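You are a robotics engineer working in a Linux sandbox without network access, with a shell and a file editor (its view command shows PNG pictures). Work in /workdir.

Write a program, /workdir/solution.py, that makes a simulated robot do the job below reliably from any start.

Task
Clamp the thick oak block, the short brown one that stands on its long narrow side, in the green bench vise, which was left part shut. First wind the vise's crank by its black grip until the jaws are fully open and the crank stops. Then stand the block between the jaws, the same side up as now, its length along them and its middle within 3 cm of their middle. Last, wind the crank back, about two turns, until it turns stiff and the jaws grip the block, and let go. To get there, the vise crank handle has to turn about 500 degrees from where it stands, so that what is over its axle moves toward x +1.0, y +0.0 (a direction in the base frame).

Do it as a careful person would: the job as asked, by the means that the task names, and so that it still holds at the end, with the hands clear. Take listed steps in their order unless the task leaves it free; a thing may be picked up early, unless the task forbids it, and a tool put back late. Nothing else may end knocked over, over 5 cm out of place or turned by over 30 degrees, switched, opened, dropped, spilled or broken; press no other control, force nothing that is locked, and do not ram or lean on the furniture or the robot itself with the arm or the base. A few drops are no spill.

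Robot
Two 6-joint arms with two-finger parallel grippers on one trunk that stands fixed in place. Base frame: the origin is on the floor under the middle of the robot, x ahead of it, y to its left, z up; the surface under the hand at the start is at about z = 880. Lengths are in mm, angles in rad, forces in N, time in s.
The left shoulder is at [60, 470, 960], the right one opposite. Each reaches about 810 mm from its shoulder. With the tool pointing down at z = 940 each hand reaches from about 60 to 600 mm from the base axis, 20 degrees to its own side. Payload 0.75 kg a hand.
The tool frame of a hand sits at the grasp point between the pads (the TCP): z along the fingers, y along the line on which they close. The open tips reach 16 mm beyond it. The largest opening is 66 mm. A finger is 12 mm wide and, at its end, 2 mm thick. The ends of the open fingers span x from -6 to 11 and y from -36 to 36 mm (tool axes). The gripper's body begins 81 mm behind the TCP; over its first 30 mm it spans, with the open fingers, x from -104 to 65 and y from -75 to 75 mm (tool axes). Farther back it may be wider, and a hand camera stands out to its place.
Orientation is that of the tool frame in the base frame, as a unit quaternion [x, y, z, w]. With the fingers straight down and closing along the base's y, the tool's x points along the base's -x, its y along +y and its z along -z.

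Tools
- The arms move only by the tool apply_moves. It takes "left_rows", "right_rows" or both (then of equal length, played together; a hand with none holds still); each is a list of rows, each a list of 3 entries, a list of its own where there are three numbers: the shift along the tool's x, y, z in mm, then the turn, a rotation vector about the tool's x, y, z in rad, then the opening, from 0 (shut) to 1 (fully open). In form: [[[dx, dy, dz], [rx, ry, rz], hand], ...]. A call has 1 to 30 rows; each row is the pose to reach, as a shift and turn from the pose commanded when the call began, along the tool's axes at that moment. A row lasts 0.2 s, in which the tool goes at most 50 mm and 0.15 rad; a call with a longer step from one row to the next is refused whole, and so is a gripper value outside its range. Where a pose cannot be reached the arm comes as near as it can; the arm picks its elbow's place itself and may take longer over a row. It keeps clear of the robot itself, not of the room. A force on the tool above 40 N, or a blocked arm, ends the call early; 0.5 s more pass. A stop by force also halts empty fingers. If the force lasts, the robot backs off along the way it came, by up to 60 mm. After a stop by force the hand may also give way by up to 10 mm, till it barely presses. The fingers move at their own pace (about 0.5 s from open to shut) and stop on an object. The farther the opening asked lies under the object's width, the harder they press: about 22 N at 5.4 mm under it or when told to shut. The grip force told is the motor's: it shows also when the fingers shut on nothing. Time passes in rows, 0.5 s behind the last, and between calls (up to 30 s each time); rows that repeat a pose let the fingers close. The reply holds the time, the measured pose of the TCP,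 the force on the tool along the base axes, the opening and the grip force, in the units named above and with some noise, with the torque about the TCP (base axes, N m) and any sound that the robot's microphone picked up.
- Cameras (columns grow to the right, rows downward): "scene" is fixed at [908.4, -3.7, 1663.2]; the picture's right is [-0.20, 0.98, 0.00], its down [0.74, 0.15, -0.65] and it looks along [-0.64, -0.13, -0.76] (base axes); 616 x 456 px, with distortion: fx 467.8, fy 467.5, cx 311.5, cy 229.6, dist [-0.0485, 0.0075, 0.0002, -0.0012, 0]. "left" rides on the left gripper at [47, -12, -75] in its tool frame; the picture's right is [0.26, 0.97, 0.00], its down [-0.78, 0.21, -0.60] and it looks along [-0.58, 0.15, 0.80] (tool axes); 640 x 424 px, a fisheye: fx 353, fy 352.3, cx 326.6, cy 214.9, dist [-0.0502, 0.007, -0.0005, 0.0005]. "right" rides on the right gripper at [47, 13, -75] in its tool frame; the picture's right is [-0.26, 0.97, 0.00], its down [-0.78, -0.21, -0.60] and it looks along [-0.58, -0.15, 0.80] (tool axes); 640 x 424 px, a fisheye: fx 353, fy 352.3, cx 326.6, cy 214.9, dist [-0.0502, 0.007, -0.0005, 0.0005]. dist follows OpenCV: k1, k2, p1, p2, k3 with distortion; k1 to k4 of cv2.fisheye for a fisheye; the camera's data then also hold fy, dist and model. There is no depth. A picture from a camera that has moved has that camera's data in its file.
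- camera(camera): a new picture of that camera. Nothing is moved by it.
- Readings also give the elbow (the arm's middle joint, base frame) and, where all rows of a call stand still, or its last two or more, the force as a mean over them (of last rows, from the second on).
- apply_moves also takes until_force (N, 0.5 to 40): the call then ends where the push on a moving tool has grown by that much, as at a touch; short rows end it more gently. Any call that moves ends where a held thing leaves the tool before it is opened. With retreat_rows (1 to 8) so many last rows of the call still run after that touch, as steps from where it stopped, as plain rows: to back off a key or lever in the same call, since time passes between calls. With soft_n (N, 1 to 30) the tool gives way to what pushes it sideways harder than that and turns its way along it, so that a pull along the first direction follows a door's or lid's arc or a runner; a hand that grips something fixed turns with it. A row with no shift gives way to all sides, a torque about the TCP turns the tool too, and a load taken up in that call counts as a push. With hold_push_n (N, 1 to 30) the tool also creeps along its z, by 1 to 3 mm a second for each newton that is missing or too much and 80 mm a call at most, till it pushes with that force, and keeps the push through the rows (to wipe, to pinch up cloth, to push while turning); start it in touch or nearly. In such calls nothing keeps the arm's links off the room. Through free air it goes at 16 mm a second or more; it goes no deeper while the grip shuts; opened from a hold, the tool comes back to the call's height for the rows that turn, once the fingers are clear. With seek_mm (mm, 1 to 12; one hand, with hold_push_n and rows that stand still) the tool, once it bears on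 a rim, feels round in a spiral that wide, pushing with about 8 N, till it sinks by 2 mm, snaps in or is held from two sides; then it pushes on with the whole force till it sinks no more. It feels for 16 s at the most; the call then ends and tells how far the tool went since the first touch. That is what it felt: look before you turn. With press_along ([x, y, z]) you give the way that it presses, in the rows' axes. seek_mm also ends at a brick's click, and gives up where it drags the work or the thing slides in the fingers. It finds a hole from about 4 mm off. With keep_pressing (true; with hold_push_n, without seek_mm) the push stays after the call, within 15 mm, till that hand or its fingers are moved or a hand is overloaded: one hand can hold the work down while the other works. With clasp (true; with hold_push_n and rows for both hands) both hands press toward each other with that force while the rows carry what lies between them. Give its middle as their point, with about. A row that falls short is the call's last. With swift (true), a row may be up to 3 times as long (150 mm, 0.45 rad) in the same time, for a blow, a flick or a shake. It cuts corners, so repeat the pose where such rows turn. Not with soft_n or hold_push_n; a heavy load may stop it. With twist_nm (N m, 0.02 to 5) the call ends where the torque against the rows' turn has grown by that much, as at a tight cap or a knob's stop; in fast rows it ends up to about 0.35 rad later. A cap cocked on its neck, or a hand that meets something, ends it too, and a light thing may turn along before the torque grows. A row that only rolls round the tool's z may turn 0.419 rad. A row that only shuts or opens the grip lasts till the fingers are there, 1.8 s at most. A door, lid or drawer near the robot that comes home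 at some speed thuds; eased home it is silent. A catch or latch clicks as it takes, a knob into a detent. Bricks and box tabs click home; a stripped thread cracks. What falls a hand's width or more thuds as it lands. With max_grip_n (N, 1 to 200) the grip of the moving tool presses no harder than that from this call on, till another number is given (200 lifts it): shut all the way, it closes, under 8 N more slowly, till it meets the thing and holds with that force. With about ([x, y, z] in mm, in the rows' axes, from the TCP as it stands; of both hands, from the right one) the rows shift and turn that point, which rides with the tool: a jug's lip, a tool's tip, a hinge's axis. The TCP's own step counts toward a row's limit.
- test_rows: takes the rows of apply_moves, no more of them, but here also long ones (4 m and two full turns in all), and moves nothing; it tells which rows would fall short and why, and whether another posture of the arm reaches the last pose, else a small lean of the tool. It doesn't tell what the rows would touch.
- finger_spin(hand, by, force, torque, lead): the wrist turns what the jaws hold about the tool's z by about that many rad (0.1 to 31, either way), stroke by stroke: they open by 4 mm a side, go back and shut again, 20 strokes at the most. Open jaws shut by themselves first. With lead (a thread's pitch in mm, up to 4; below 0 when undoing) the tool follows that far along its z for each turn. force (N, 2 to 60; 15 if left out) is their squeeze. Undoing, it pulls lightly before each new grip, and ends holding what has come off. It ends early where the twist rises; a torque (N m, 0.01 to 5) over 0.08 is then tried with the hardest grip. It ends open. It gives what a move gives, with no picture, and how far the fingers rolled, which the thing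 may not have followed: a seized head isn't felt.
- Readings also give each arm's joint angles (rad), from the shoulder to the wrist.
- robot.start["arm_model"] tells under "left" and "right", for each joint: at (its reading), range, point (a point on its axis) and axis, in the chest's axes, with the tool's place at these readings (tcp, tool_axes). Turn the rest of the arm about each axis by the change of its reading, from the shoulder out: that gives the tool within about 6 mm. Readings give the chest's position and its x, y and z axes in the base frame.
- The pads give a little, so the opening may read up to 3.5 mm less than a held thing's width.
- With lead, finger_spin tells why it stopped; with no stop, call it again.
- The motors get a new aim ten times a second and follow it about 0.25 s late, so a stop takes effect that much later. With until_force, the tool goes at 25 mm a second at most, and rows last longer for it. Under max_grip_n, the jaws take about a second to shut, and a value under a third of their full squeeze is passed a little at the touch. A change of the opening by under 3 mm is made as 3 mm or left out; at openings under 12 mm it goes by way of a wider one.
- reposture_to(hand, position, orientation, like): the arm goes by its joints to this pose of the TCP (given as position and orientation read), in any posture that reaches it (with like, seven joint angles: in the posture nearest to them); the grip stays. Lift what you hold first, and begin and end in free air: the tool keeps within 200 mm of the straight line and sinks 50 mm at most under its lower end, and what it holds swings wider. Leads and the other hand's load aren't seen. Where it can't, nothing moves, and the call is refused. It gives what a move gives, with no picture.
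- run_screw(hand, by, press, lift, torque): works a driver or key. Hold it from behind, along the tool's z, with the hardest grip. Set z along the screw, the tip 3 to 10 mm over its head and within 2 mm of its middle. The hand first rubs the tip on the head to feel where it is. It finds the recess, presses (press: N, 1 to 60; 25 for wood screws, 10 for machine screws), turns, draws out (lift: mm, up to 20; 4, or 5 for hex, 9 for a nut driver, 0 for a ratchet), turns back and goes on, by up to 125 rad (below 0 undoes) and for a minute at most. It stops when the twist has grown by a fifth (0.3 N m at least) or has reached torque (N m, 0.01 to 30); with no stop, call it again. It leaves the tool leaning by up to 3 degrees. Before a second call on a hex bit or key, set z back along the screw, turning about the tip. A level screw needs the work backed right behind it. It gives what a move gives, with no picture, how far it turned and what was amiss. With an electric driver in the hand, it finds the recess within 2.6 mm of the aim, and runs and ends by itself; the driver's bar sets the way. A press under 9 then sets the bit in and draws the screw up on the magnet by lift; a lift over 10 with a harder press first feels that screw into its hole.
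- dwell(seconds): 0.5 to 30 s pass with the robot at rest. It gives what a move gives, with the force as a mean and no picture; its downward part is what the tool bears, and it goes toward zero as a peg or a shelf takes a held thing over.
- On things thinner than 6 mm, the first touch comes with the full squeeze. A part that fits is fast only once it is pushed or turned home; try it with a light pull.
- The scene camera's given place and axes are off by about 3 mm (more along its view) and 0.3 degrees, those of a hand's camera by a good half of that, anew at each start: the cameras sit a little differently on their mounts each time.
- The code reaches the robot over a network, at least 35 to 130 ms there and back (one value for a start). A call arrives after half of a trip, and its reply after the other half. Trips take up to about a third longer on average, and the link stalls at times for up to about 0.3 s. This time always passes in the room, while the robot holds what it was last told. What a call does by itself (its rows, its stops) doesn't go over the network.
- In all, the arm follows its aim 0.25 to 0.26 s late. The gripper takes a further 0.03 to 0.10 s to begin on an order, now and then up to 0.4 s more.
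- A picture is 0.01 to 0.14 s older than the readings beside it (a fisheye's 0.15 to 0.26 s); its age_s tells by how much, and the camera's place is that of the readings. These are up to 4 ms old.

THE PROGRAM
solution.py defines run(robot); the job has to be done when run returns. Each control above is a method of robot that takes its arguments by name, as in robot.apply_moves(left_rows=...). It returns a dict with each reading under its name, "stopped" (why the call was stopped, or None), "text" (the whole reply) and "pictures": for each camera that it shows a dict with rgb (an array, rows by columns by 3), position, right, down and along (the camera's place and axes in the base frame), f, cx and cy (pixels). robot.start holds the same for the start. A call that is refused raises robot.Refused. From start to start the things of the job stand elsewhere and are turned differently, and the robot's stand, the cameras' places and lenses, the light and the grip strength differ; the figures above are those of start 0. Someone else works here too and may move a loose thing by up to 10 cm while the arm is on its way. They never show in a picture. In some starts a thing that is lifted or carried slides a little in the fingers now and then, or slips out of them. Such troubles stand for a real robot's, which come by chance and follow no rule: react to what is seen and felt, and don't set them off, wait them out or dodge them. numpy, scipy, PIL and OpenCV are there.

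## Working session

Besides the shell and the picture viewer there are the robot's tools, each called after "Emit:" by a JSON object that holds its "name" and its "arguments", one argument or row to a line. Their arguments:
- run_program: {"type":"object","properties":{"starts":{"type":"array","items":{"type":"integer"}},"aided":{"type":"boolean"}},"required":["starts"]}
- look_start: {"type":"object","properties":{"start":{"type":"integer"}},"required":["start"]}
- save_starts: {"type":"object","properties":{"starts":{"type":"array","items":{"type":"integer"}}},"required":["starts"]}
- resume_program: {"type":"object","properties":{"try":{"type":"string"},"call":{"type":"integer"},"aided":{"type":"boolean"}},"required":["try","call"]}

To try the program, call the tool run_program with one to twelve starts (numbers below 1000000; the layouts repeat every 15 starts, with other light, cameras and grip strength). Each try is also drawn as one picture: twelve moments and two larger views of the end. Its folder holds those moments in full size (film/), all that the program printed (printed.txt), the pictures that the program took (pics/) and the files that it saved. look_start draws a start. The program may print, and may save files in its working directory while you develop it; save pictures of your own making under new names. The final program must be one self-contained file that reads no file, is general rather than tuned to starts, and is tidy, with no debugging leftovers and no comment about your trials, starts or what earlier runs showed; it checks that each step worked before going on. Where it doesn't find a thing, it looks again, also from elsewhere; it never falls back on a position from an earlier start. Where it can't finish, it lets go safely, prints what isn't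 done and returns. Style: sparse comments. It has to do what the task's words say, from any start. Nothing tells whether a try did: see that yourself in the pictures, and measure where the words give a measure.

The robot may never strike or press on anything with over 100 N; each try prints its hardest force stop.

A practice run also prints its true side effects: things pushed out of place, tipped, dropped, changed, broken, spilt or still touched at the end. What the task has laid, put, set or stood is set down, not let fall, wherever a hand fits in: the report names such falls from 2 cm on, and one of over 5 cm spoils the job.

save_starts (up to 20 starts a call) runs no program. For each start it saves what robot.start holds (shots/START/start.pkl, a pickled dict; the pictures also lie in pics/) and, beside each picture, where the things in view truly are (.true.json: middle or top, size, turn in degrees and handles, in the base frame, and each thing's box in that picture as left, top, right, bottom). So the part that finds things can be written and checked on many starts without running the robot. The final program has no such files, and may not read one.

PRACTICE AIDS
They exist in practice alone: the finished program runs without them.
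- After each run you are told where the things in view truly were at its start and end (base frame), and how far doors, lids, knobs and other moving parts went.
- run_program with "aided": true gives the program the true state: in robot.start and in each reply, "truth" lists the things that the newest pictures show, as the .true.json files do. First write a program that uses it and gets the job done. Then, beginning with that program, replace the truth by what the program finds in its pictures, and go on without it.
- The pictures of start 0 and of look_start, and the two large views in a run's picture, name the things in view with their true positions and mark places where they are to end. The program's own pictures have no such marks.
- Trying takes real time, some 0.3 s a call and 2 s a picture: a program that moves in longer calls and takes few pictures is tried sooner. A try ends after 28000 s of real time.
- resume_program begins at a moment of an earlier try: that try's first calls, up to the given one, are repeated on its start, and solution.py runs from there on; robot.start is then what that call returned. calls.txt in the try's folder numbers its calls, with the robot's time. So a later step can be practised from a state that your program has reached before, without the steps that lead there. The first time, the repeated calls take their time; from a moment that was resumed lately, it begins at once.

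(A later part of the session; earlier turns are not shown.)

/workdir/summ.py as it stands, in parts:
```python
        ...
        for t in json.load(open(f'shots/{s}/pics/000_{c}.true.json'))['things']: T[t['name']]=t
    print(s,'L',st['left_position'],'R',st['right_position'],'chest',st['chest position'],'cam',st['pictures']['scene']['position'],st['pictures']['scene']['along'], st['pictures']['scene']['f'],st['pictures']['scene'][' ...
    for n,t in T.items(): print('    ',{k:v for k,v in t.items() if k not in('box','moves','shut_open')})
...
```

View /workdir/pics/m0.png

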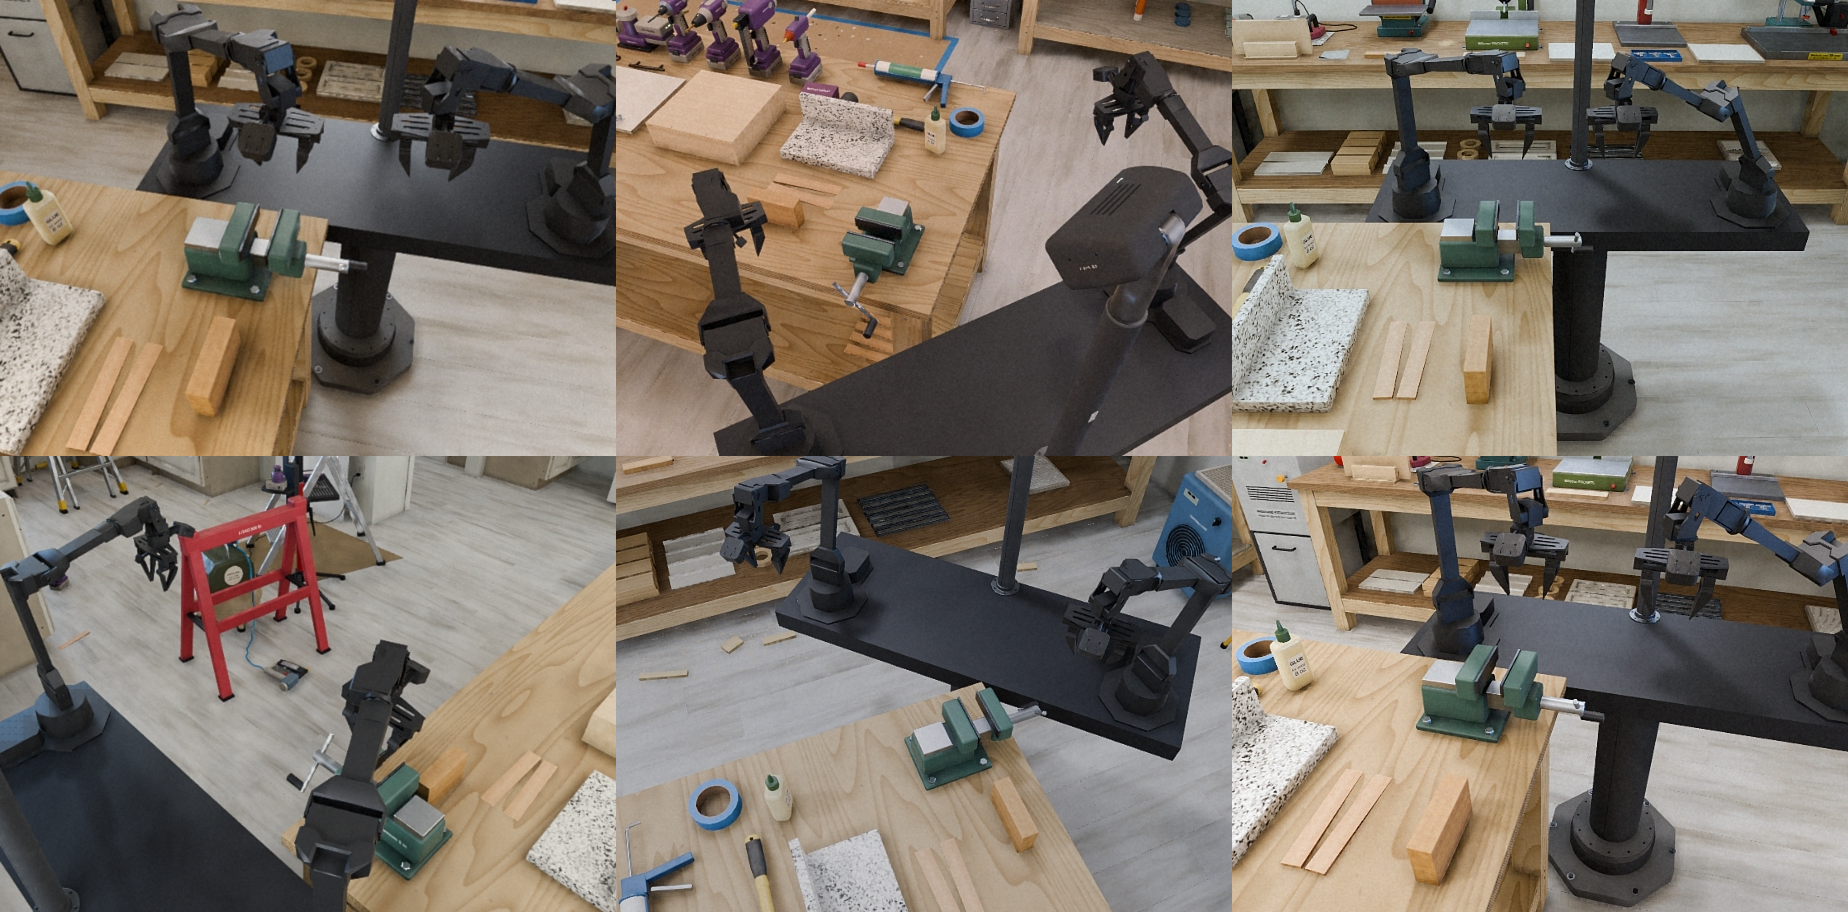

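View /workdir/pics/m1.png

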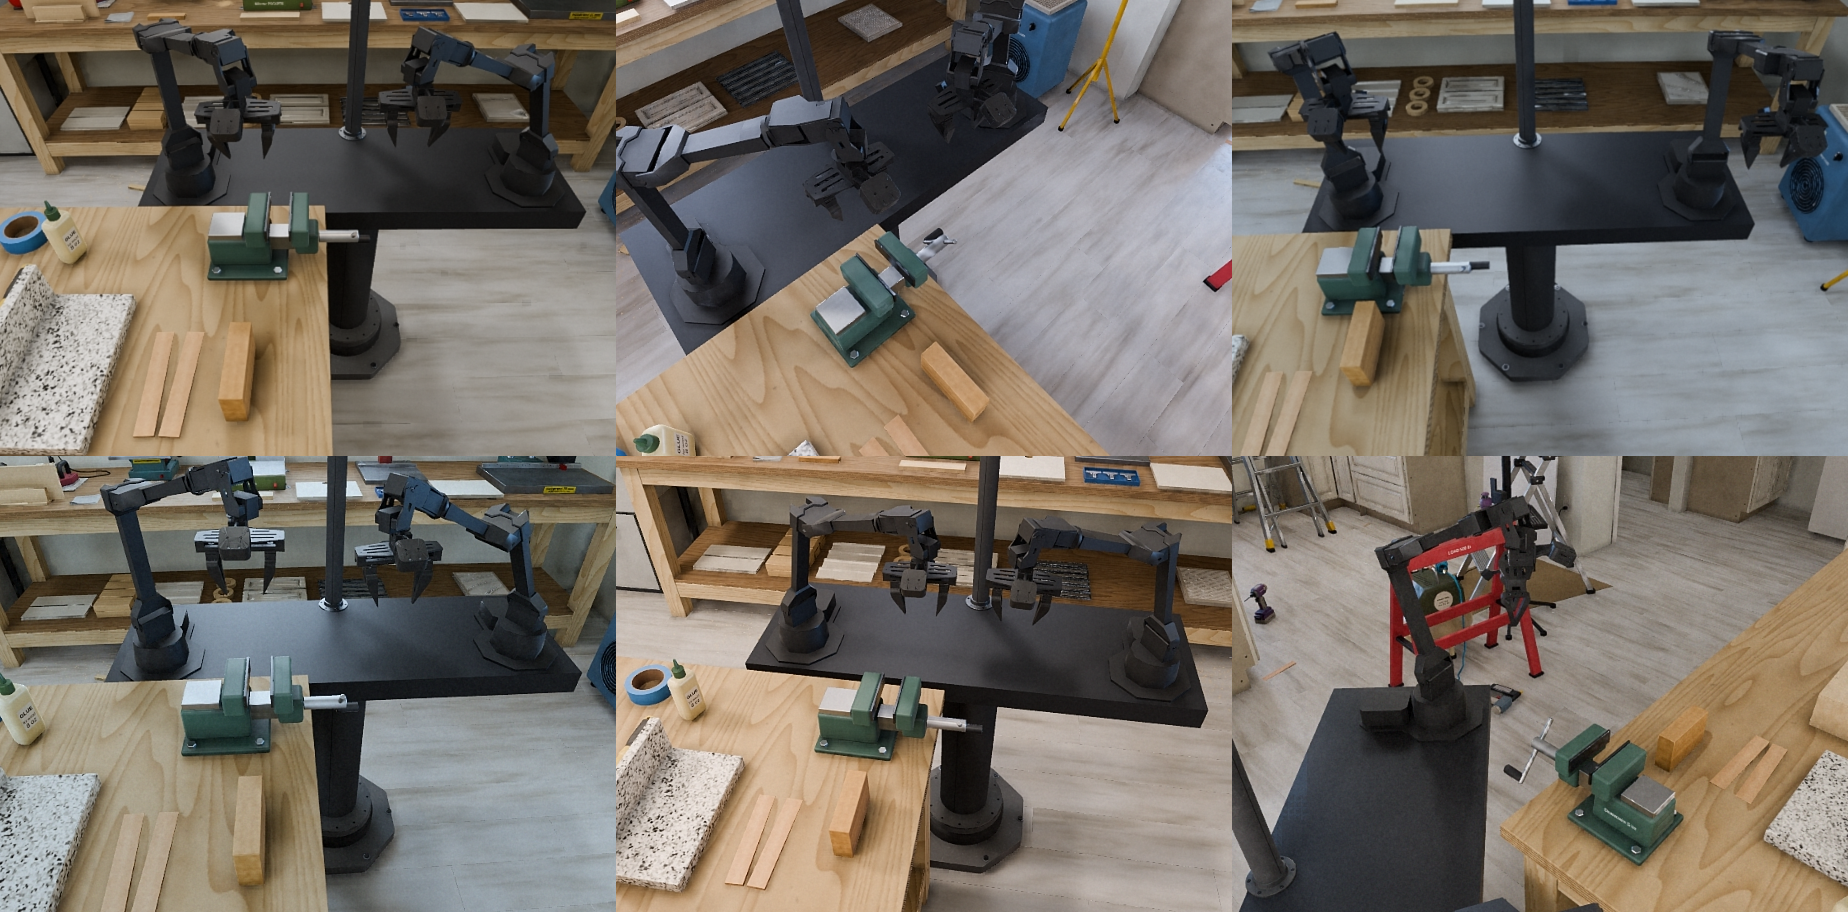

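View /workdir/pics/m2.png

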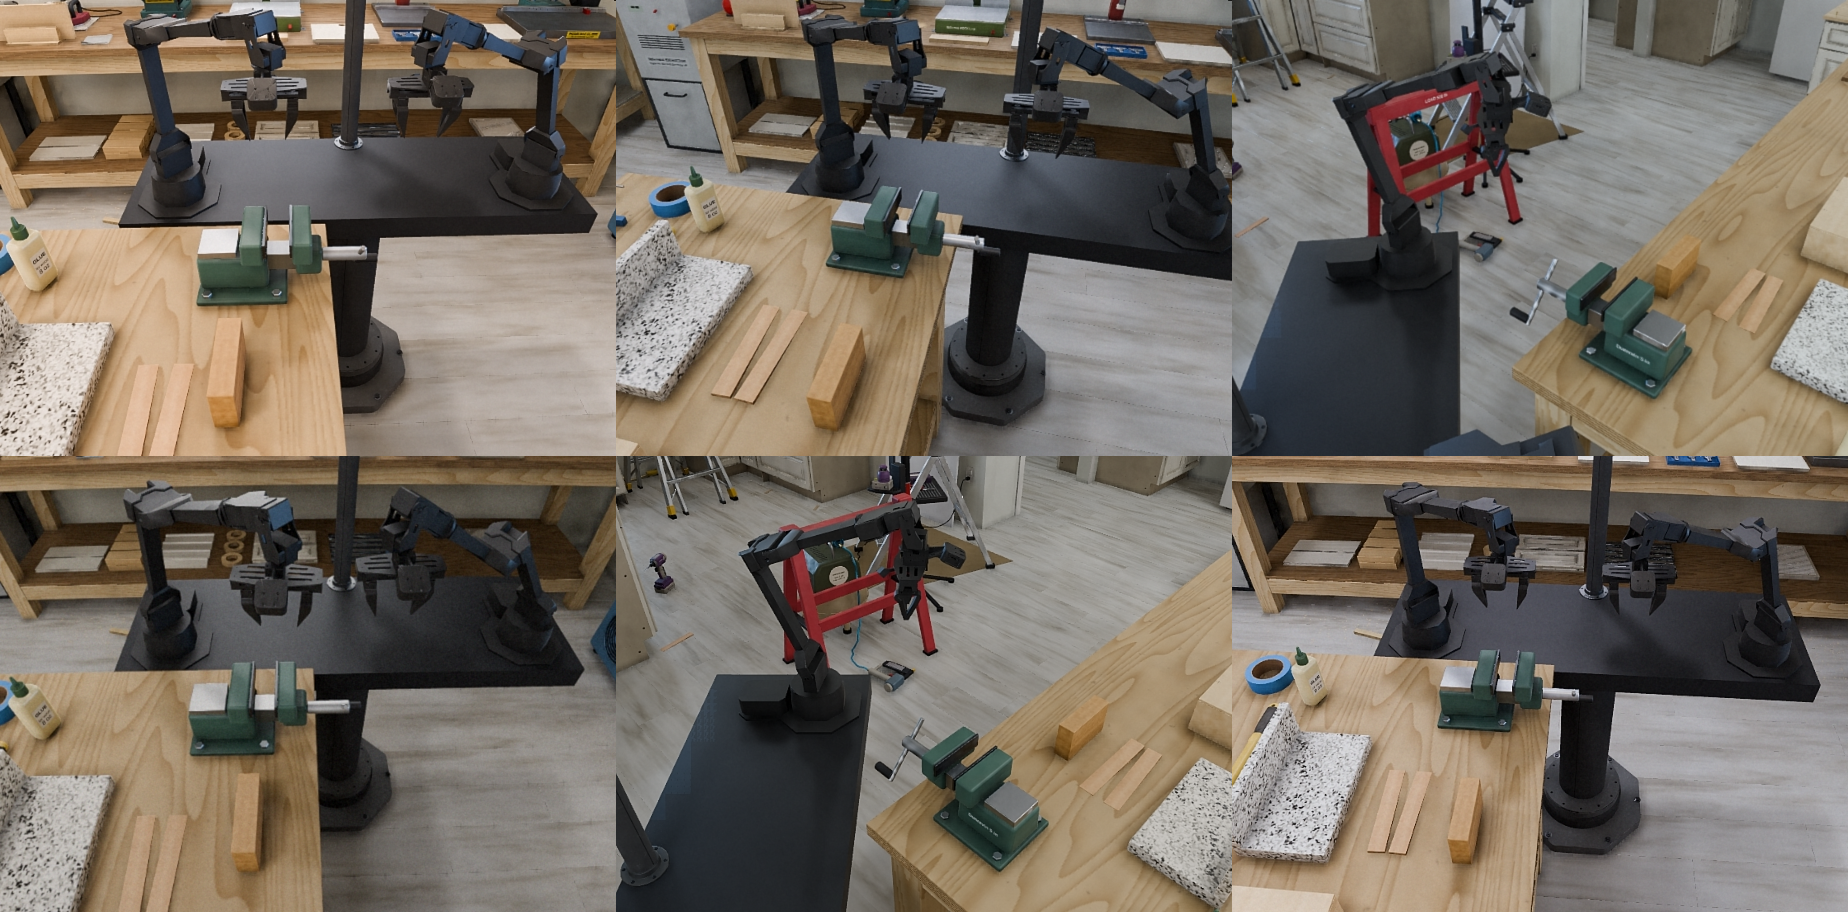

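```bash
cd /workdir; cat > m2.py <<'E'
from PIL import Image
W=Image.new('RGB',(640*3,424*2))
for i,(s,c) in enumerate([(0,'right'),(0,'left'),(10,'right'),(1,'left'),(8,'right'),(19,'left')]):
    W.paste(Image.open(f'shots/{s}/pics/000_{c}.png'),((i%3)*640,(i//3)*424))
W.save('pics/h0.png')
W=Image.new('RGB',(1800,1200))
for i,(s,b) in enumerate([(16,(240,240,450,420)),(12,(180,180,400,340)),(7,(180,200,380,380)),(1,(200,180,380,350))]):
    im=Image.open(f'shots/{s}/pics/000_scene.png').crop(b)
    k=min(900/im.width,600/im.height)
    W.paste(im.resize((int(im.width*k),int(im.height*k)),Image.LANCZOS),((i%2)*900,(i//2)*600))
W.save('pics/h1.png')
E
python3 m2.py
```

```text
(no output)
```

View /workdir/pics/h0.png

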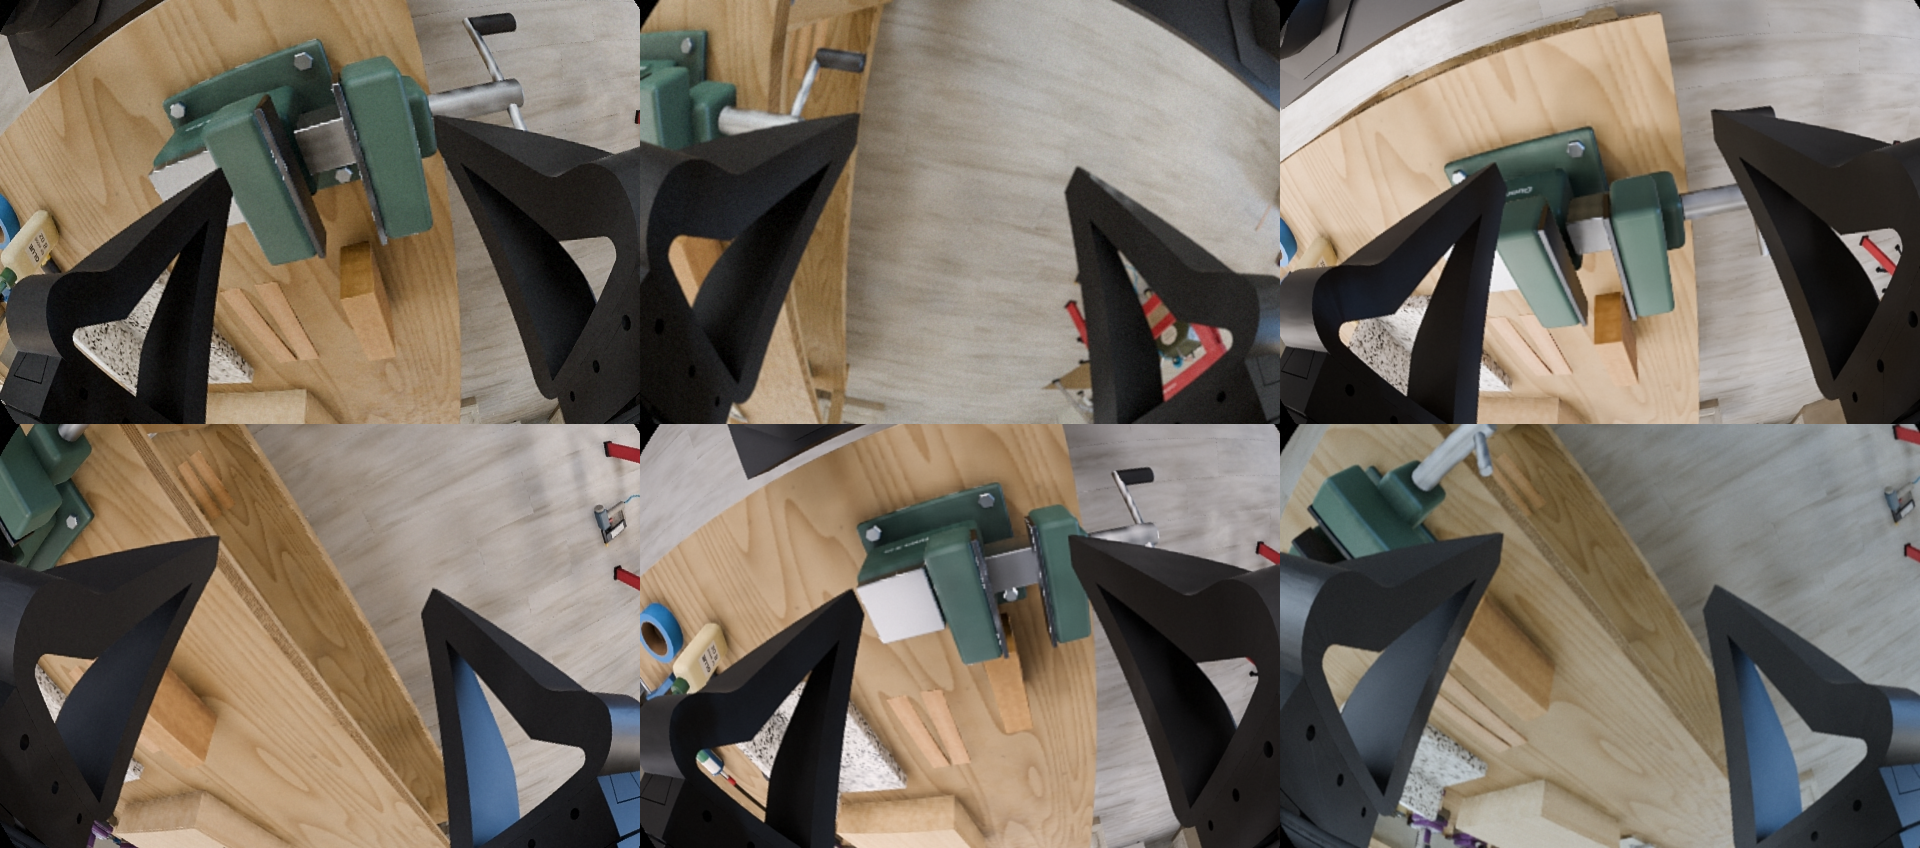

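View /workdir/pics/h1.png

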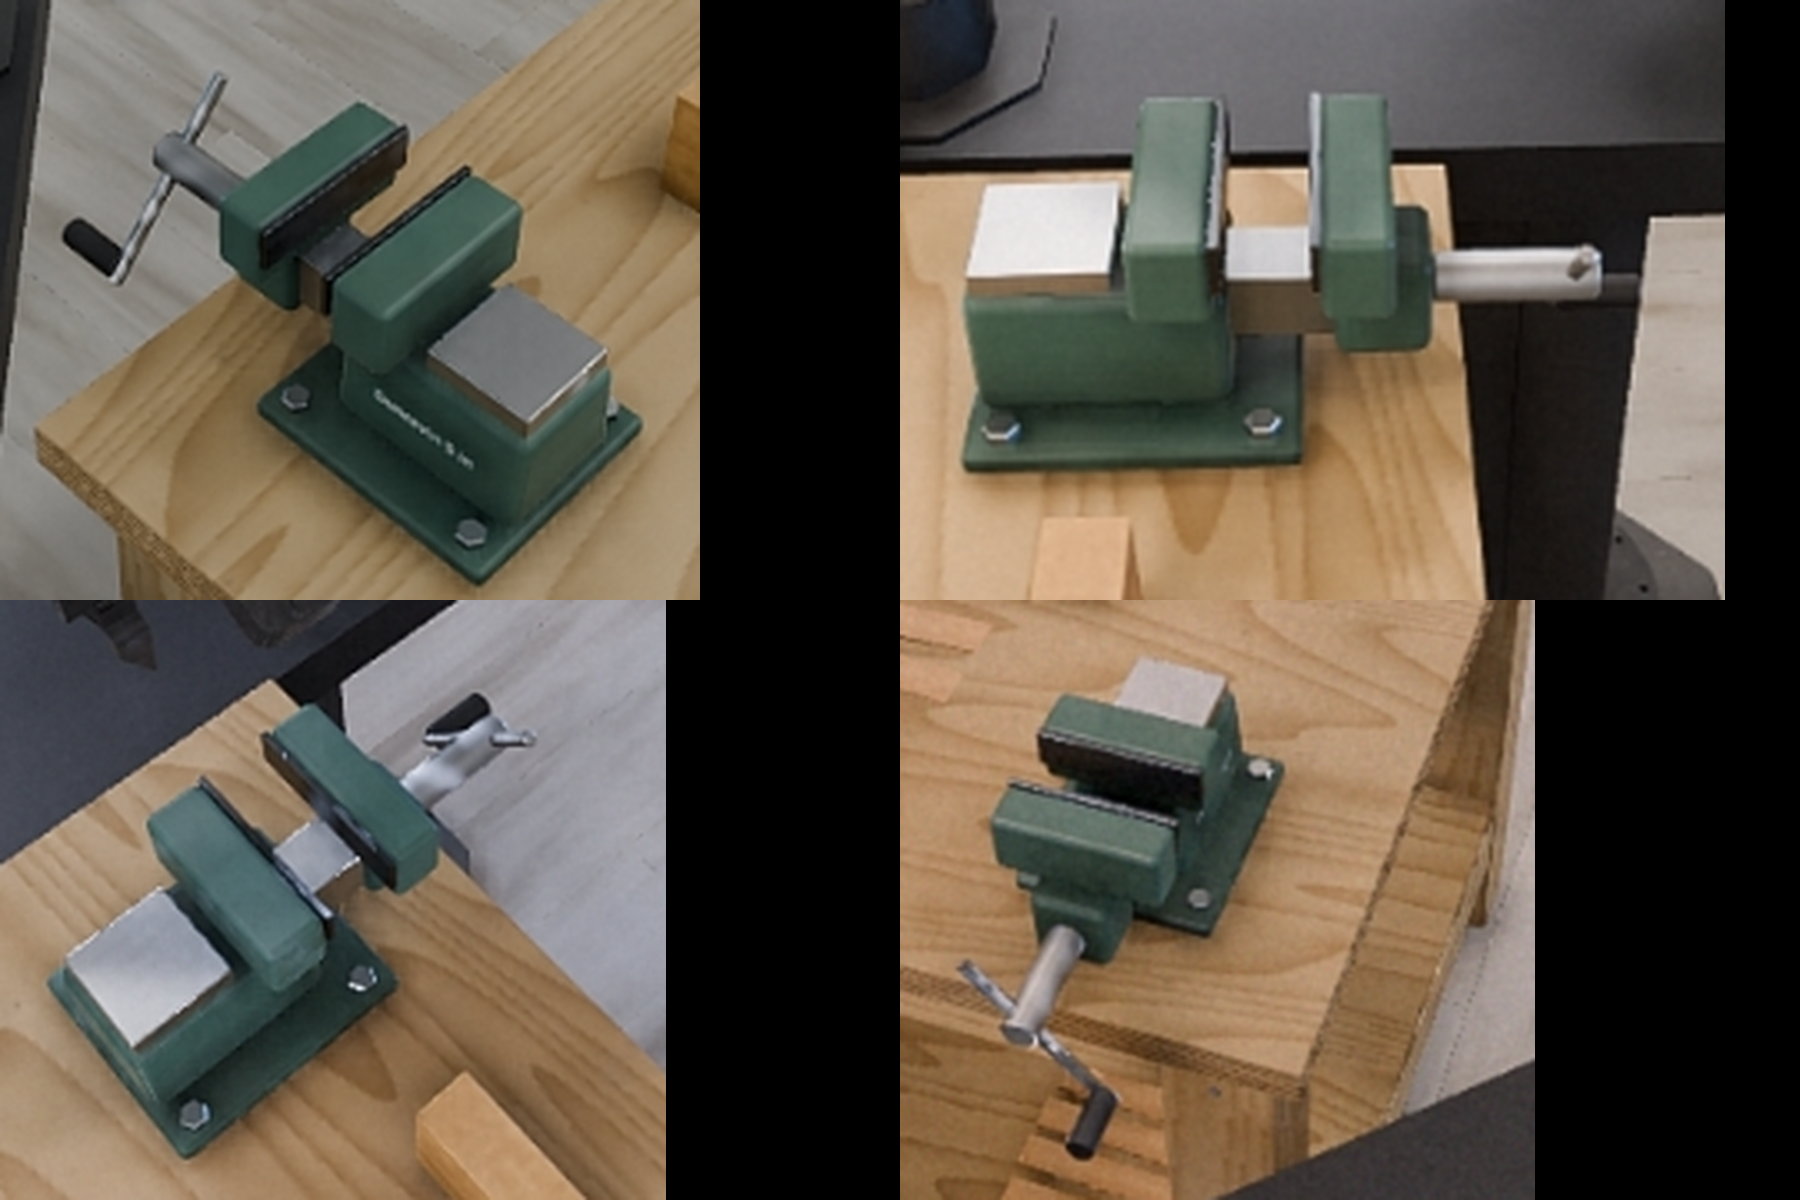

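```bash
mkdir -p /workdir/dev && cd /workdir/dev && cat > common.py <<'E'
import json,pickle,numpy as np,cv2
from PIL import Image
def load(s):
    st=pickle.load(open(f'/workdir/shots/{s}/start.pkl','rb'))
    T={}
    for c in ['scene','left','right']:
        for t in json.load(open(f'/workdir/shots/{s}/pics/000_{c}.true.json'))['things']: T[t['name']]=t
    return st,T
def vframe(T):
    h=T['vise crank handle']; u=-np.array(h['axis']); u/=np.linalg.norm(u)
    o=np.array(h['pivot'])-90*u; o[2]=880
    return o,np.array([u,np.cross([0,0,1],u),[0,0,1]]).T
def proj(p,X):
    R=np.array([p['right'],p['down'],p['along']]); c=(np.asarray(X,float)-p['position'])@R.T
    d=p['dist']
    if p['model']=='fisheye':
        r=np.hypot(c[...,0],c[...,1]); th=np.arctan2(r,c[...,2]); t2=th*th
        k=th*(1+t2*(d[0]+t2*(d[1]+t2*(d[2]+t2*d[3]))))/np.maximum(r,1e-9)
        x,y=c[...,0]*k,c[...,1]*k
    else:
        a,b=c[...,0]/c[...,2],c[...,1]/c[...,2]; r2=a*a+b*b; k=1+r2*(d[0]+r2*(d[1]+r2*d[4]))
        x=a*k+2*d[2]*a*b+d[3]*(r2+2*a*a); y=b*k+d[2]*(r2+2*b*b)+2*d[3]*a*b
    return np.stack([p['f']*x+p['cx'],p['fy']*y+p['cy']],-1)
E
cat > rect.py <<'E'
from common import *
import sys
def rect(s,plane,val,ar,br,k=3,cam='scene'):
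    st,T=load(s); o,R=vframe(T); p=st['pictures'][cam]
    a=np.arange(ar[0],ar[1],1/k); b=np.arange(br[1],br[0],-1/k); A,B=np.meshgrid(a,b)
    P=np.stack([A,B,A*0+val],-1) if plane=='z' else np.stack([A,A*0+val,B],-1)
    uv=proj(p,P@R.T+o).astype(np.float32)
    im=cv2.remap(p['rgb'],uv[...,0],uv[...,1],cv2.INTER_CUBIC)
    for x in range(int(np.ceil(ar[0]/20))*20,ar[1],20):
        for y in range(int(np.ceil(br[0]/20))*20,br[1],20):
            cv2.circle(im,(int((x-ar[0])*k),int((br[1]-y)*k)),1,(255,0,0),-1)
        cv2.putText(im,str(x),(int((x-ar[0])*k)-10,12),0,0.35,(255,255,0))
    for y in range(int(np.ceil(br[0]/20))*20,br[1],20): cv2.putText(im,str(y),(0,int((br[1]-y)*k)+4),0,0.35,(255,255,0))
    return im
ims=[rect(s,'z',z,(-160,180),(-90,90),2.7) for z in (120,12) for s in (12,16,7,1)]
W=np.vstack([np.hstack(ims[i:i+2]) for i in range(0,8,2)])
Image.fromarray(W).save('../pics/r.png')
E
python3 rect.py
```

```text
(no output)
```

View /workdir/pics/r.png

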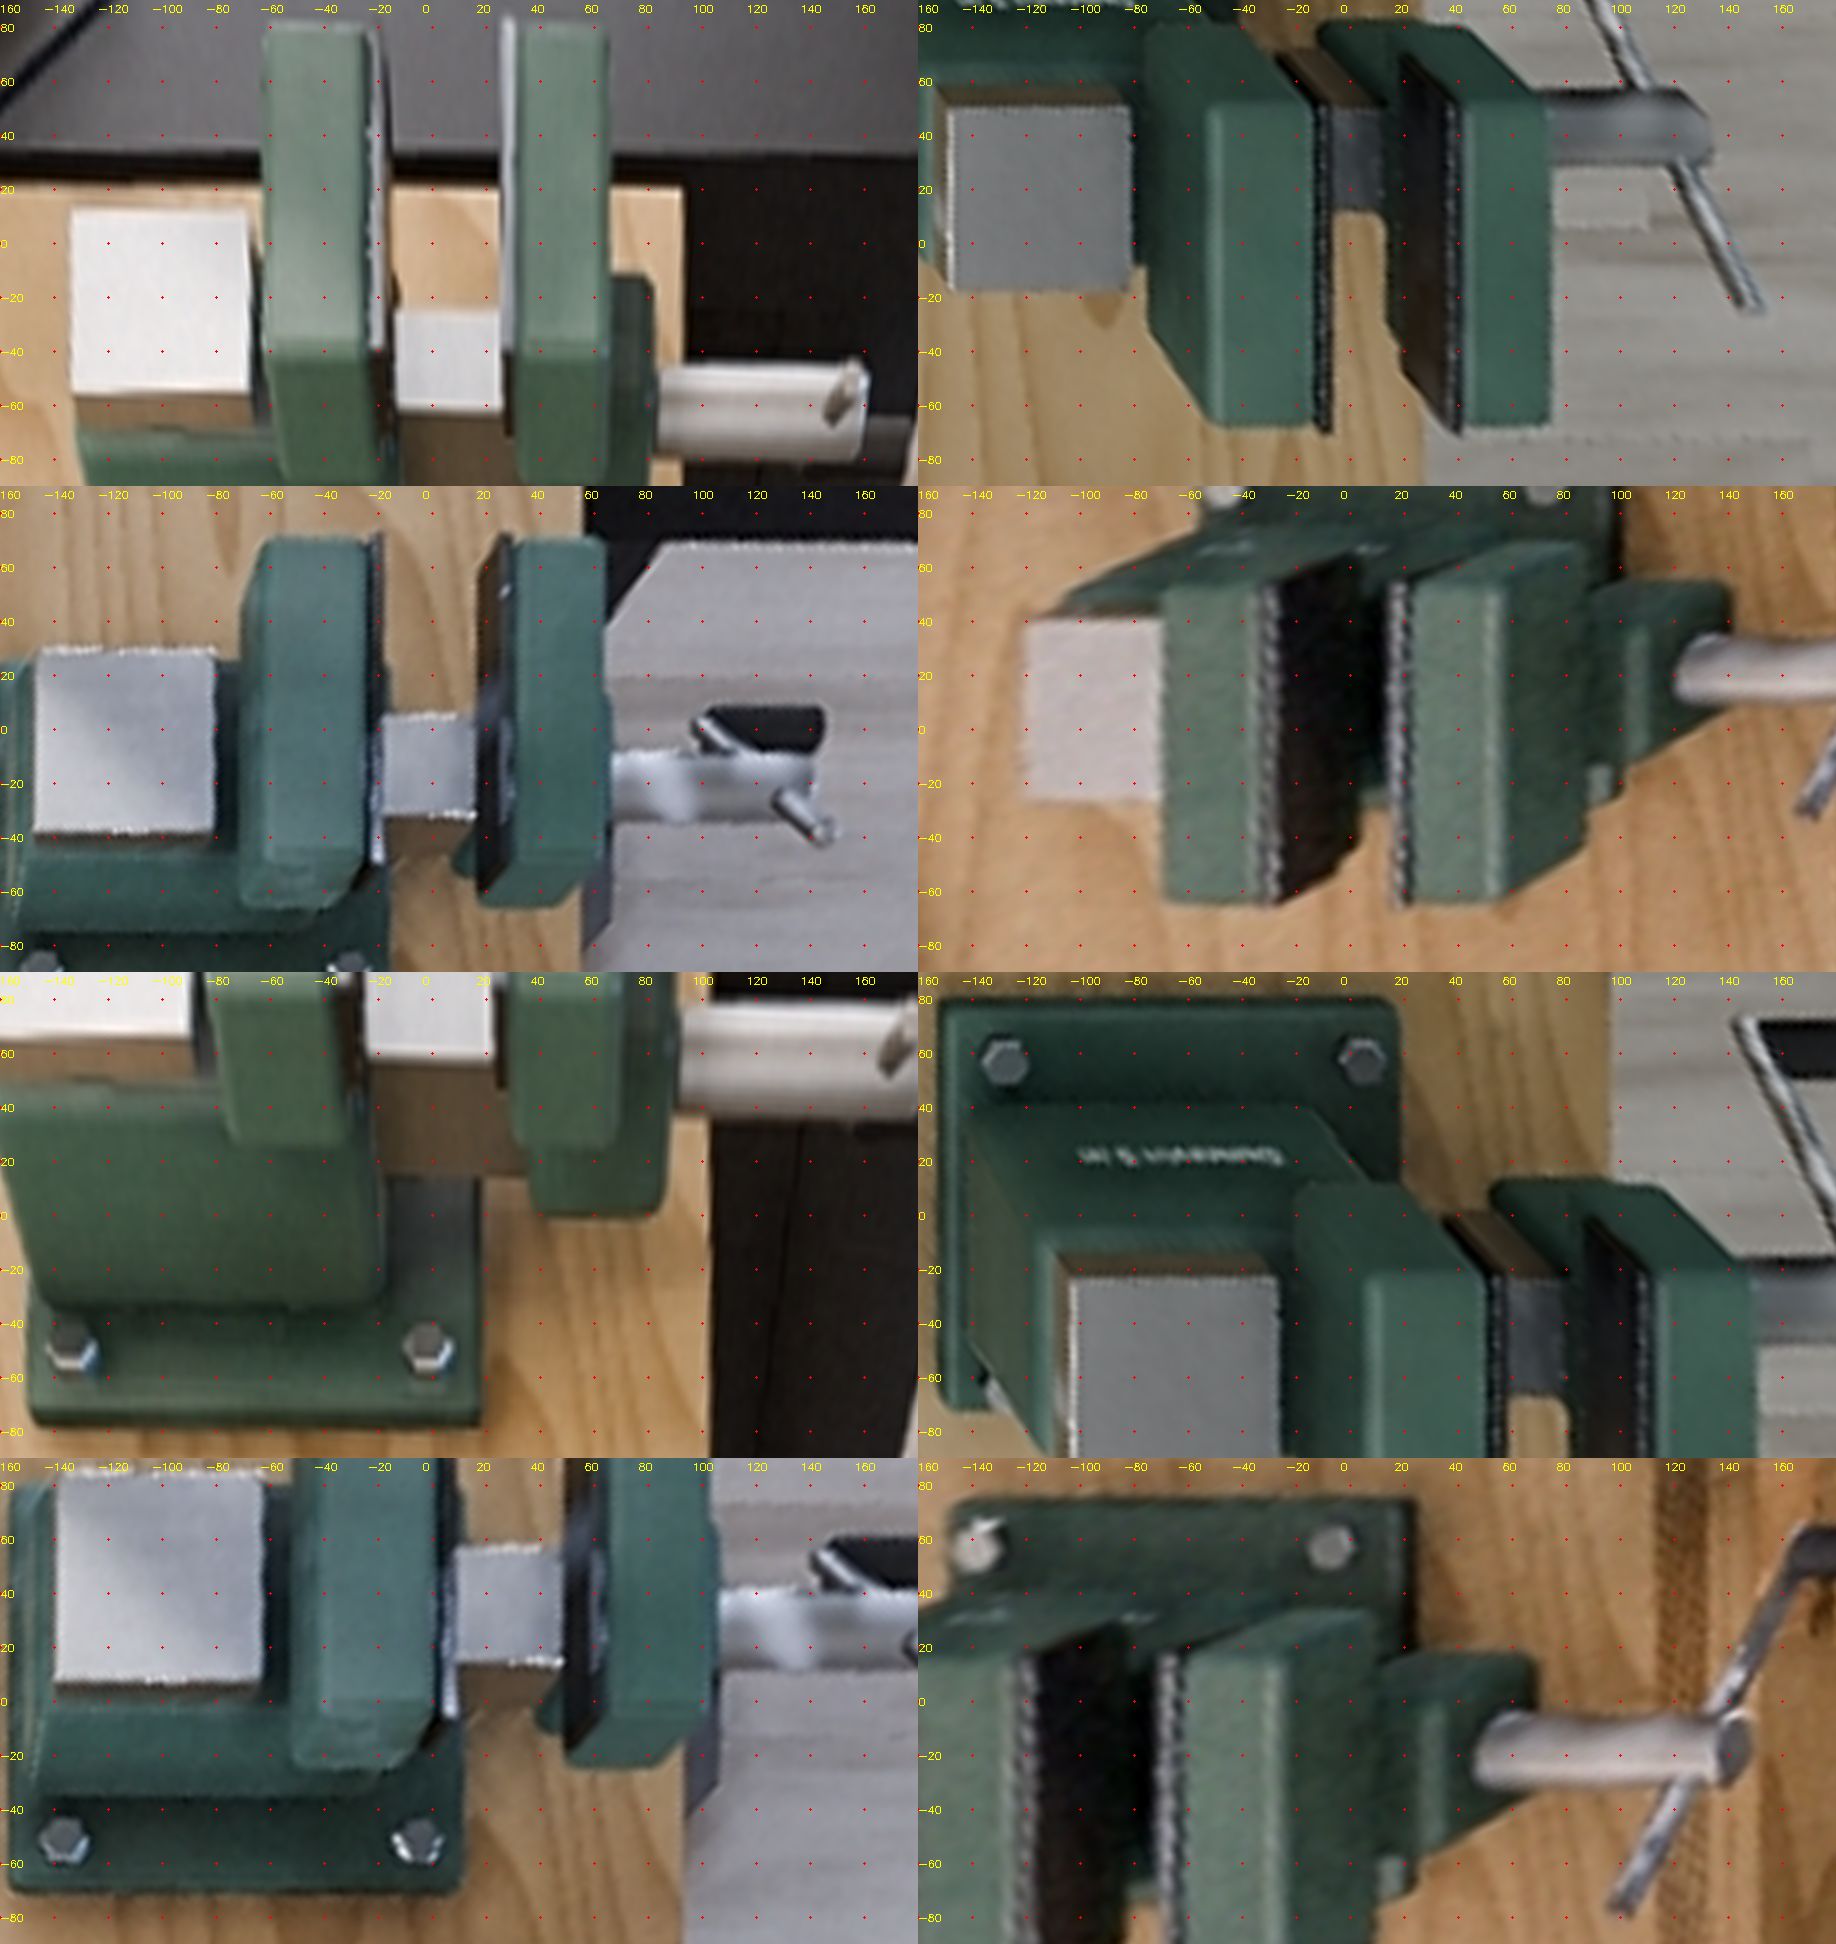

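```bash
cd /workdir/dev && cat > kin.py <<'E'
import numpy as np
from scipy.spatial.transform import Rotation as Rot
UP=np.array([0,0,1.])
def rot(v): return cv2.Rodrigues(np.asarray(v,float))[0]
import cv2
def rotvec(R): return Rot.from_matrix(R).as_rotvec()
class Kin:
    def __init__(s,start,side):
        m=start['arm_model'][side]; k=[0,1,3,4,5,6]
        C=np.array(start['chest axes']).T; c=np.array(start['chest position'])
        s.at=np.array(m['at'])[k]; s.rng=np.array(m['range'])[k]
        s.pt=np.array(m['point'])[k]@C.T+c; s.ax=np.array(m['axis'])[k]@C.T; s.ax/=np.linalg.norm(s.ax,axis=1)[:,None]
        s.p0=C@m['tcp']+c; s.R0=Rot.from_matrix(C@np.array(m['tool_axes']).T).as_matrix()
    def fk(s,q):
        R=np.eye(3); t=np.zeros(3); P=[];A=[]
        for a,p,d in zip(s.ax,s.pt,q-s.at):
            P.append(R@p+t); A.append(R@a); M=rot(a*d); t=t+R@(p-M@p); R=R@M
        return R@s.p0+t,R@s.R0,np.array(P),np.array(A)
    def ik(s,p,R,q,n=40):
        q=q.copy()
        for _ in range(n):
            a,B,P,A=s.fk(q); e=np.r_[(p-a)/200,rotvec(R@B.T)]
            if np.abs(e).max()<1e-3: break
            J=np.vstack([np.cross(A,a-P).T/200,A.T])
            d=J.T@np.linalg.solve(J@J.T+2e-3*np.eye(6),e); d*=min(1,0.4/np.abs(d).max())
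            q=np.clip(q+d,s.rng[:,0],s.rng[:,1])
        return q,np.linalg.norm(e)*200
def tool(fwd,t):
    z=fwd*np.sin(t)-UP*np.cos(t); y=np.cross(UP,fwd); return np.array([np.cross(y,z),y,z]).T
E
cat > t1.py <<'E'
from common import *
from kin import *
np.set_printoptions(precision=2,suppress=True,linewidth=200)
for s in (0,3,10,1,14):
    st,T=load(s); o,V=vframe(T); K=Kin(st,'left'); u,v=V[:,0],V[:,1]
    for t in (45,60,75,90):
        R=tool(-u,np.radians(t)); q=K.at; Q=[];E=[]
        for a in np.radians(np.arange(140,140+361,15)):
            q,e=K.ik(o+u*188+UP*60+80*(UP*np.cos(a)+v*np.sin(a)),R,q); Q.append(q);E.append(e)
        Q=np.array(Q); print(s,t,'err',round(max(E),1),'min',Q.min(0),'max',Q.max(0),'step',np.abs(np.diff(Q,axis=0)).max().round(2))
print()
for s in range(15):
    st,T=load(s); o,V=vframe(T); b=np.array(T['oak corner block']['centre']); b[2]=945
    side='left' if o[1]>0 else 'right'; K=Kin(st,side); f=-V[:,1]; out=[]
    for t in (0,15,30,45,60):
        R=tool(f,np.radians(t)); r=[]
        for p in (b,b+[0,0,150],o+UP*145,o+UP*220):
            q,e=K.ik(p,R,K.at,80); r.append('%.2f'%q[2] if e<1 else ' -- ')
        out.append(' '.join(r))
    print(s,side,' | '.join(out))
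E
python3 t1.py
```

```text
0 45 err 0.0 min [ 0.72  0.28  1.16  0.67  0.5  -1.55] max [ 0.98  0.68  1.77  1.09  0.94 -1.03] step 0.1
0 60 err 0.0 min [ 0.68  0.26  1.35  1.15  0.54 -2.25] max [ 0.93  0.68  1.92  1.8   0.81 -1.5 ] step 0.12
0 75 err 0.0 min [ 0.64  0.31  1.46  1.64  0.74 -2.63] max [ 0.9   0.75  2.01  2.19  0.91 -1.99] step 0.1
0 90 err 0.0 min [ 0.63  0.4   1.49 -1.15 -1.22  0.34] max [ 0.89  0.87  2.03 -0.76 -1.    0.83] step 0.07
3 45 err 0.3 min [ 0.85  0.56  0.24  0.5   0.55 -1.11] max [ 1.09  1.1   1.33  0.77  1.2  -0.74] step 0.17
3 60 err 0.0 min [ 0.81  0.51  0.85  0.93  0.44 -1.89] max [ 1.06  0.92  1.52  1.59  0.8  -1.17] step 0.12
3 75 err 0.0 min [ 0.79  0.53  1.03  1.51  0.58 -2.47] max [ 1.04  0.95  1.64  2.19  0.75 -1.73] step 0.11
3 90 err 0.0 min [ 0.78  0.6   1.07  1.98  0.81 -2.71] max [ 1.03  1.04  1.67  2.45  1.   -2.16] step 0.08
10 45 err 0.0 min [ 0.59  0.26  1.1   0.72  0.61 -1.66] max [ 0.81  0.71  1.81  1.09  1.04 -1.18] step 0.09
10 60 err 0.1 min [ 0.54  0.26  1.28  1.14  0.68 -2.22] max [ 0.75  0.71  1.94  1.66  0.94 -1.57] step 0.1
10 75 err 0.0 min [ 0.5   0.31  1.38  1.55  0.88 -2.56] max [ 0.71  0.78  2.02  2.    1.01 -1.95] step 0.09
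10 90 err 0.0 min [ 0.49  0.41  1.4  -1.27 -1.28  0.4 ] max [ 0.7   0.9   2.04 -0.95 -1.11  0.91] step 0.08
1 45 err 101.1 min [ 0.36 -0.62  2.45 -3.05 -0.52  1.35] max [ 1.24 -0.13  2.77 -1.38  0.32  3.05] step 1.7
1 60 err 31.1 min [ 0.27 -0.7   2.64 -3.05 -0.87 -0.19] max [1.35 0.07 2.9  0.52 0.75 3.05] step 1.56
1 75 err 0.3 min [ 0.2  -0.67  2.81 -0.8  -1.55 -0.65] max [ 1.43  0.46  2.93  0.88 -0.31  0.59] step 0.58
1 90 err 99.4 min [ 0.17 -0.46  2.86 -0.62 -1.83 -0.25] max [ 1.46  0.87  2.93  0.67 -0.91  0.22] step 0.26
14 45 err 33.0 min [ 0.26 -0.42  2.3  -3.05 -0.51 -0.11] max [0.93 0.02 2.6  0.13 0.16 3.05] step 1.54
14 60 err 9.4 min [ 0.19 -0.47  2.49 -3.05 -0.77 -0.02] max [0.98 0.15 2.73 0.05 0.67 3.05] step 0.26
14 75 err 0.2 min [ 0.13 -0.42  2.63 -0.89 -1.33 -0.16] max [ 1.    0.41  2.79  0.28 -0.44  0.61] step 0.28
14 90 err 1.7 min [ 0.11 -0.23  2.66 -0.69 -1.83 -0.09] max [ 1.01  0.7   2.81  0.22 -0.98  0.28] step 0.16

0 right  --   --  1.47 1.20 | 0.78  --  1.65 1.40 | 1.18 0.57 1.83 1.60 | 1.45 1.07 1.99 1.79 | 1.64 1.37 2.14 1.96
1 left  --   --  0.98 0.50 |  --   --  0.98 0.52 |  --   --  1.00 0.60 | 0.64  --  1.02 0.70 | 0.83  --  1.06 0.82
2 right  --   --  1.47 1.19 |  --   --  1.65 1.40 |  --   --  1.83 1.60 | 0.85  --  1.99 1.79 | 1.15 0.78 2.14 1.96
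3 right 1.37 0.82 1.71 1.46 | 1.63 1.19 1.89 1.65 | 1.87 1.49 2.07 1.84 | 2.08 1.74 2.25 2.03 | 2.24 1.96 2.41 2.21
4 left 0.88  --  0.98 0.50 | 1.05  --  0.98 0.52 | 1.19 0.58 1.00 0.60 | 1.29 0.86 1.03 0.71 | 1.36 1.05 1.06 0.82
5 right  --   --  1.60 1.35 |  --   --  1.78 1.54 | 0.75  --  1.96 1.74 | 1.15 0.62 2.13 1.92 | 1.38 1.08 2.28 2.10
6 right  --   --  1.47 1.20 |  --   --  1.65 1.40 | 0.81  --  1.83 1.60 | 1.19 0.70 1.99 1.79 | 1.42 1.12 2.14 1.96
7 right  --   --  1.47 1.20 | 0.85  --  1.65 1.40 | 1.23 0.67 1.83 1.60 | 1.49 1.12 1.99 1.79 | 1.67 1.41 2.14 1.96
8 right 1.23 0.55 1.71 1.46 | 1.52 1.05 1.89 1.65 | 1.77 1.37 2.07 1.84 | 1.98 1.64 2.25 2.03 | 2.14 1.87 2.41 2.21
9 right  --   --  1.47 1.19 |  --   --  1.65 1.40 | 0.92  --  1.83 1.60 | 1.25 0.80 1.99 1.79 | 1.46 1.17 2.14 1.96
10 right  --   --  1.08 0.69 |  --   --  1.33 1.03 | 0.38  --  1.54 1.30 | 0.97  --  1.73 1.53 | 1.22 0.88 1.88 1.72
11 left  --   --  0.98 0.49 | 0.64  --  0.98 0.52 | 0.86  --  0.99 0.59 | 1.01  --  1.02 0.70 | 1.11 0.70 1.06 0.81
12 right  --   --  1.27 0.96 |  --   --  1.49 1.23 | 0.95  --  1.70 1.47 | 1.29 0.85 1.89 1.69 | 1.50 1.22 2.04 1.87
13 right  --   --  1.47 1.20 |  --   --  1.65 1.40 |  --   --  1.83 1.60 | 0.72  --  1.99 1.79 | 1.06 0.63 2.14 1.96
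14 left  --   --  0.26  --  |  --   --  0.45  --  |  --   --  0.57  --  | 0.53  --  0.67  --  | 0.75  --  0.76  -- 
```

```bash
cd /workdir/dev && cat > mot.py <<'E'
import pickle
class Arm:
    def __init__(s,robot,side):
        s.robot,s.side=robot,side; s.kin=Kin(robot.start,side); s.take(robot.start); s.cp,s.cR=s.p.copy(),s.R.copy(); s.open=1.0
    def take(s,r):
        k=s.side+'_'; s.r=r
        s.p=np.array(r[k+'position'],float); s.R=Rot.from_quat(r[k+'orientation']).as_matrix()
        s.f=np.array(r[k+'ft_force']); s.w=r[k+'width']; s.q=np.array(r[k+'joint angles'])[[0,1,3,4,5,6]]
    def rows(s,poses,op):
        return [[(s.cR.T@(p-s.cp)).tolist(),rotvec(s.cR.T@R).tolist(),op] for p,R in poses]
    def play(s,poses,op=None,**kw):
        if op is not None: s.open=op
        for i in range(0,len(poses),30):
            part=poses[i:i+30]
            r=s.robot.apply_moves(**{s.side+'_rows':s.rows(part,s.open)},**kw); s.take(r)
            s.cp,s.cR=part[-1]
            if r['stopped']:
                s.cp,s.cR=s.p.copy(),s.R.copy(); print('STOP',r['stopped']); return r
        return r
    def line(s,p,R,step=35,turn=0.12,hold=1):
        w=rotvec(s.cR.T@R); n=max(1,int(np.ceil(max(np.linalg.norm(p-s.cp)/step,np.linalg.norm(w)/turn))))
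        return [(s.cp+(p-s.cp)*i/n,s.cR@rot(w*i/n)) for i in range(1,n+1)]+[(p,R)]*hold
    def go(s,p,R=None,op=None,step=35,hold=1,**kw):
        return s.play(s.line(np.asarray(p,float),s.cR if R is None else R,step,hold=hold),op,**kw)
    def say(s,t=''):
        print(t,'t',s.r['clock'],'p',s.p.round(1),'d',(s.p-s.cp).round(1),'dR',np.degrees(rotvec(s.R@s.cR.T)).round(1),'f',s.f,'w',s.w,'q',s.q.round(2))
def things(r): return {t['name']:t for t in r.get('truth',[])}
def vframe(T):
    h=T['vise crank handle']; u=-np.array(h['axis']); u/=np.linalg.norm(u)
    o=np.array(h['pivot'])-90*u; o[2]=880
    return o,np.array([u,np.cross([0,0,1],u),[0,0,1]]).T
N=[0]
def snap(robot,cam,tag=''):
    r=robot.camera(camera=cam); pickle.dump(r,open(f'c{N[0]:03d}_{cam}{tag}.pkl','wb')); N[0]+=1; return r
np.set_printoptions(precision=2,suppress=True,linewidth=200)
E
cat > e1.py <<'E'
def run(robot):
    import time
    T=things(robot.start); o,V=vframe(T); u,v=V[:,0],V[:,1]
    L=Arm(robot,'left'); R=tool(-u,np.radians(70))
    H=lambda a,uu=188:o+u*uu+UP*60+80*(UP*np.cos(a)+v*np.sin(a))
    a=np.radians(140)
    t0=time.time()
    r=L.go(H(a,300)+UP*120,R); print(r['text'],r.keys(),list(r['pictures']),time.time()-t0); L.say()
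    snap(robot,'left'); 
    r=L.go(H(a)-R[:,2]*80); L.say(); r=snap(robot,'left'); print(r['text'],r['truth'])
    r=L.go(H(a)-R[:,2]*40); L.say(); snap(robot,'left')
    off=L.cp-L.p
    r=L.go(H(a)+off,step=15); L.say(); snap(robot,'left'); snap(robot,'scene')
    r=L.go(L.cp,op=0,hold=4); L.say(); print(r['text']); snap(robot,'left')
    for k in range(12):
        r=L.play([(H(a-np.radians(7.5*i))+off,R) for i in range(1,7)]); a-=np.radians(45); L.say('%.0f'%np.degrees(a))
        r2=snap(robot,'left'); print(things(r2).get('vise crank handle'))
        if r['stopped']: print(r['text']); break
    snap(robot,'scene')
    L.go(L.cp,op=1,hold=3); L.go(L.cp-R[:,2]*80); L.say(); snap(robot,'left')
E
cat kin.py mot.py e1.py > ../solution.py
```

```text
(no output)
```

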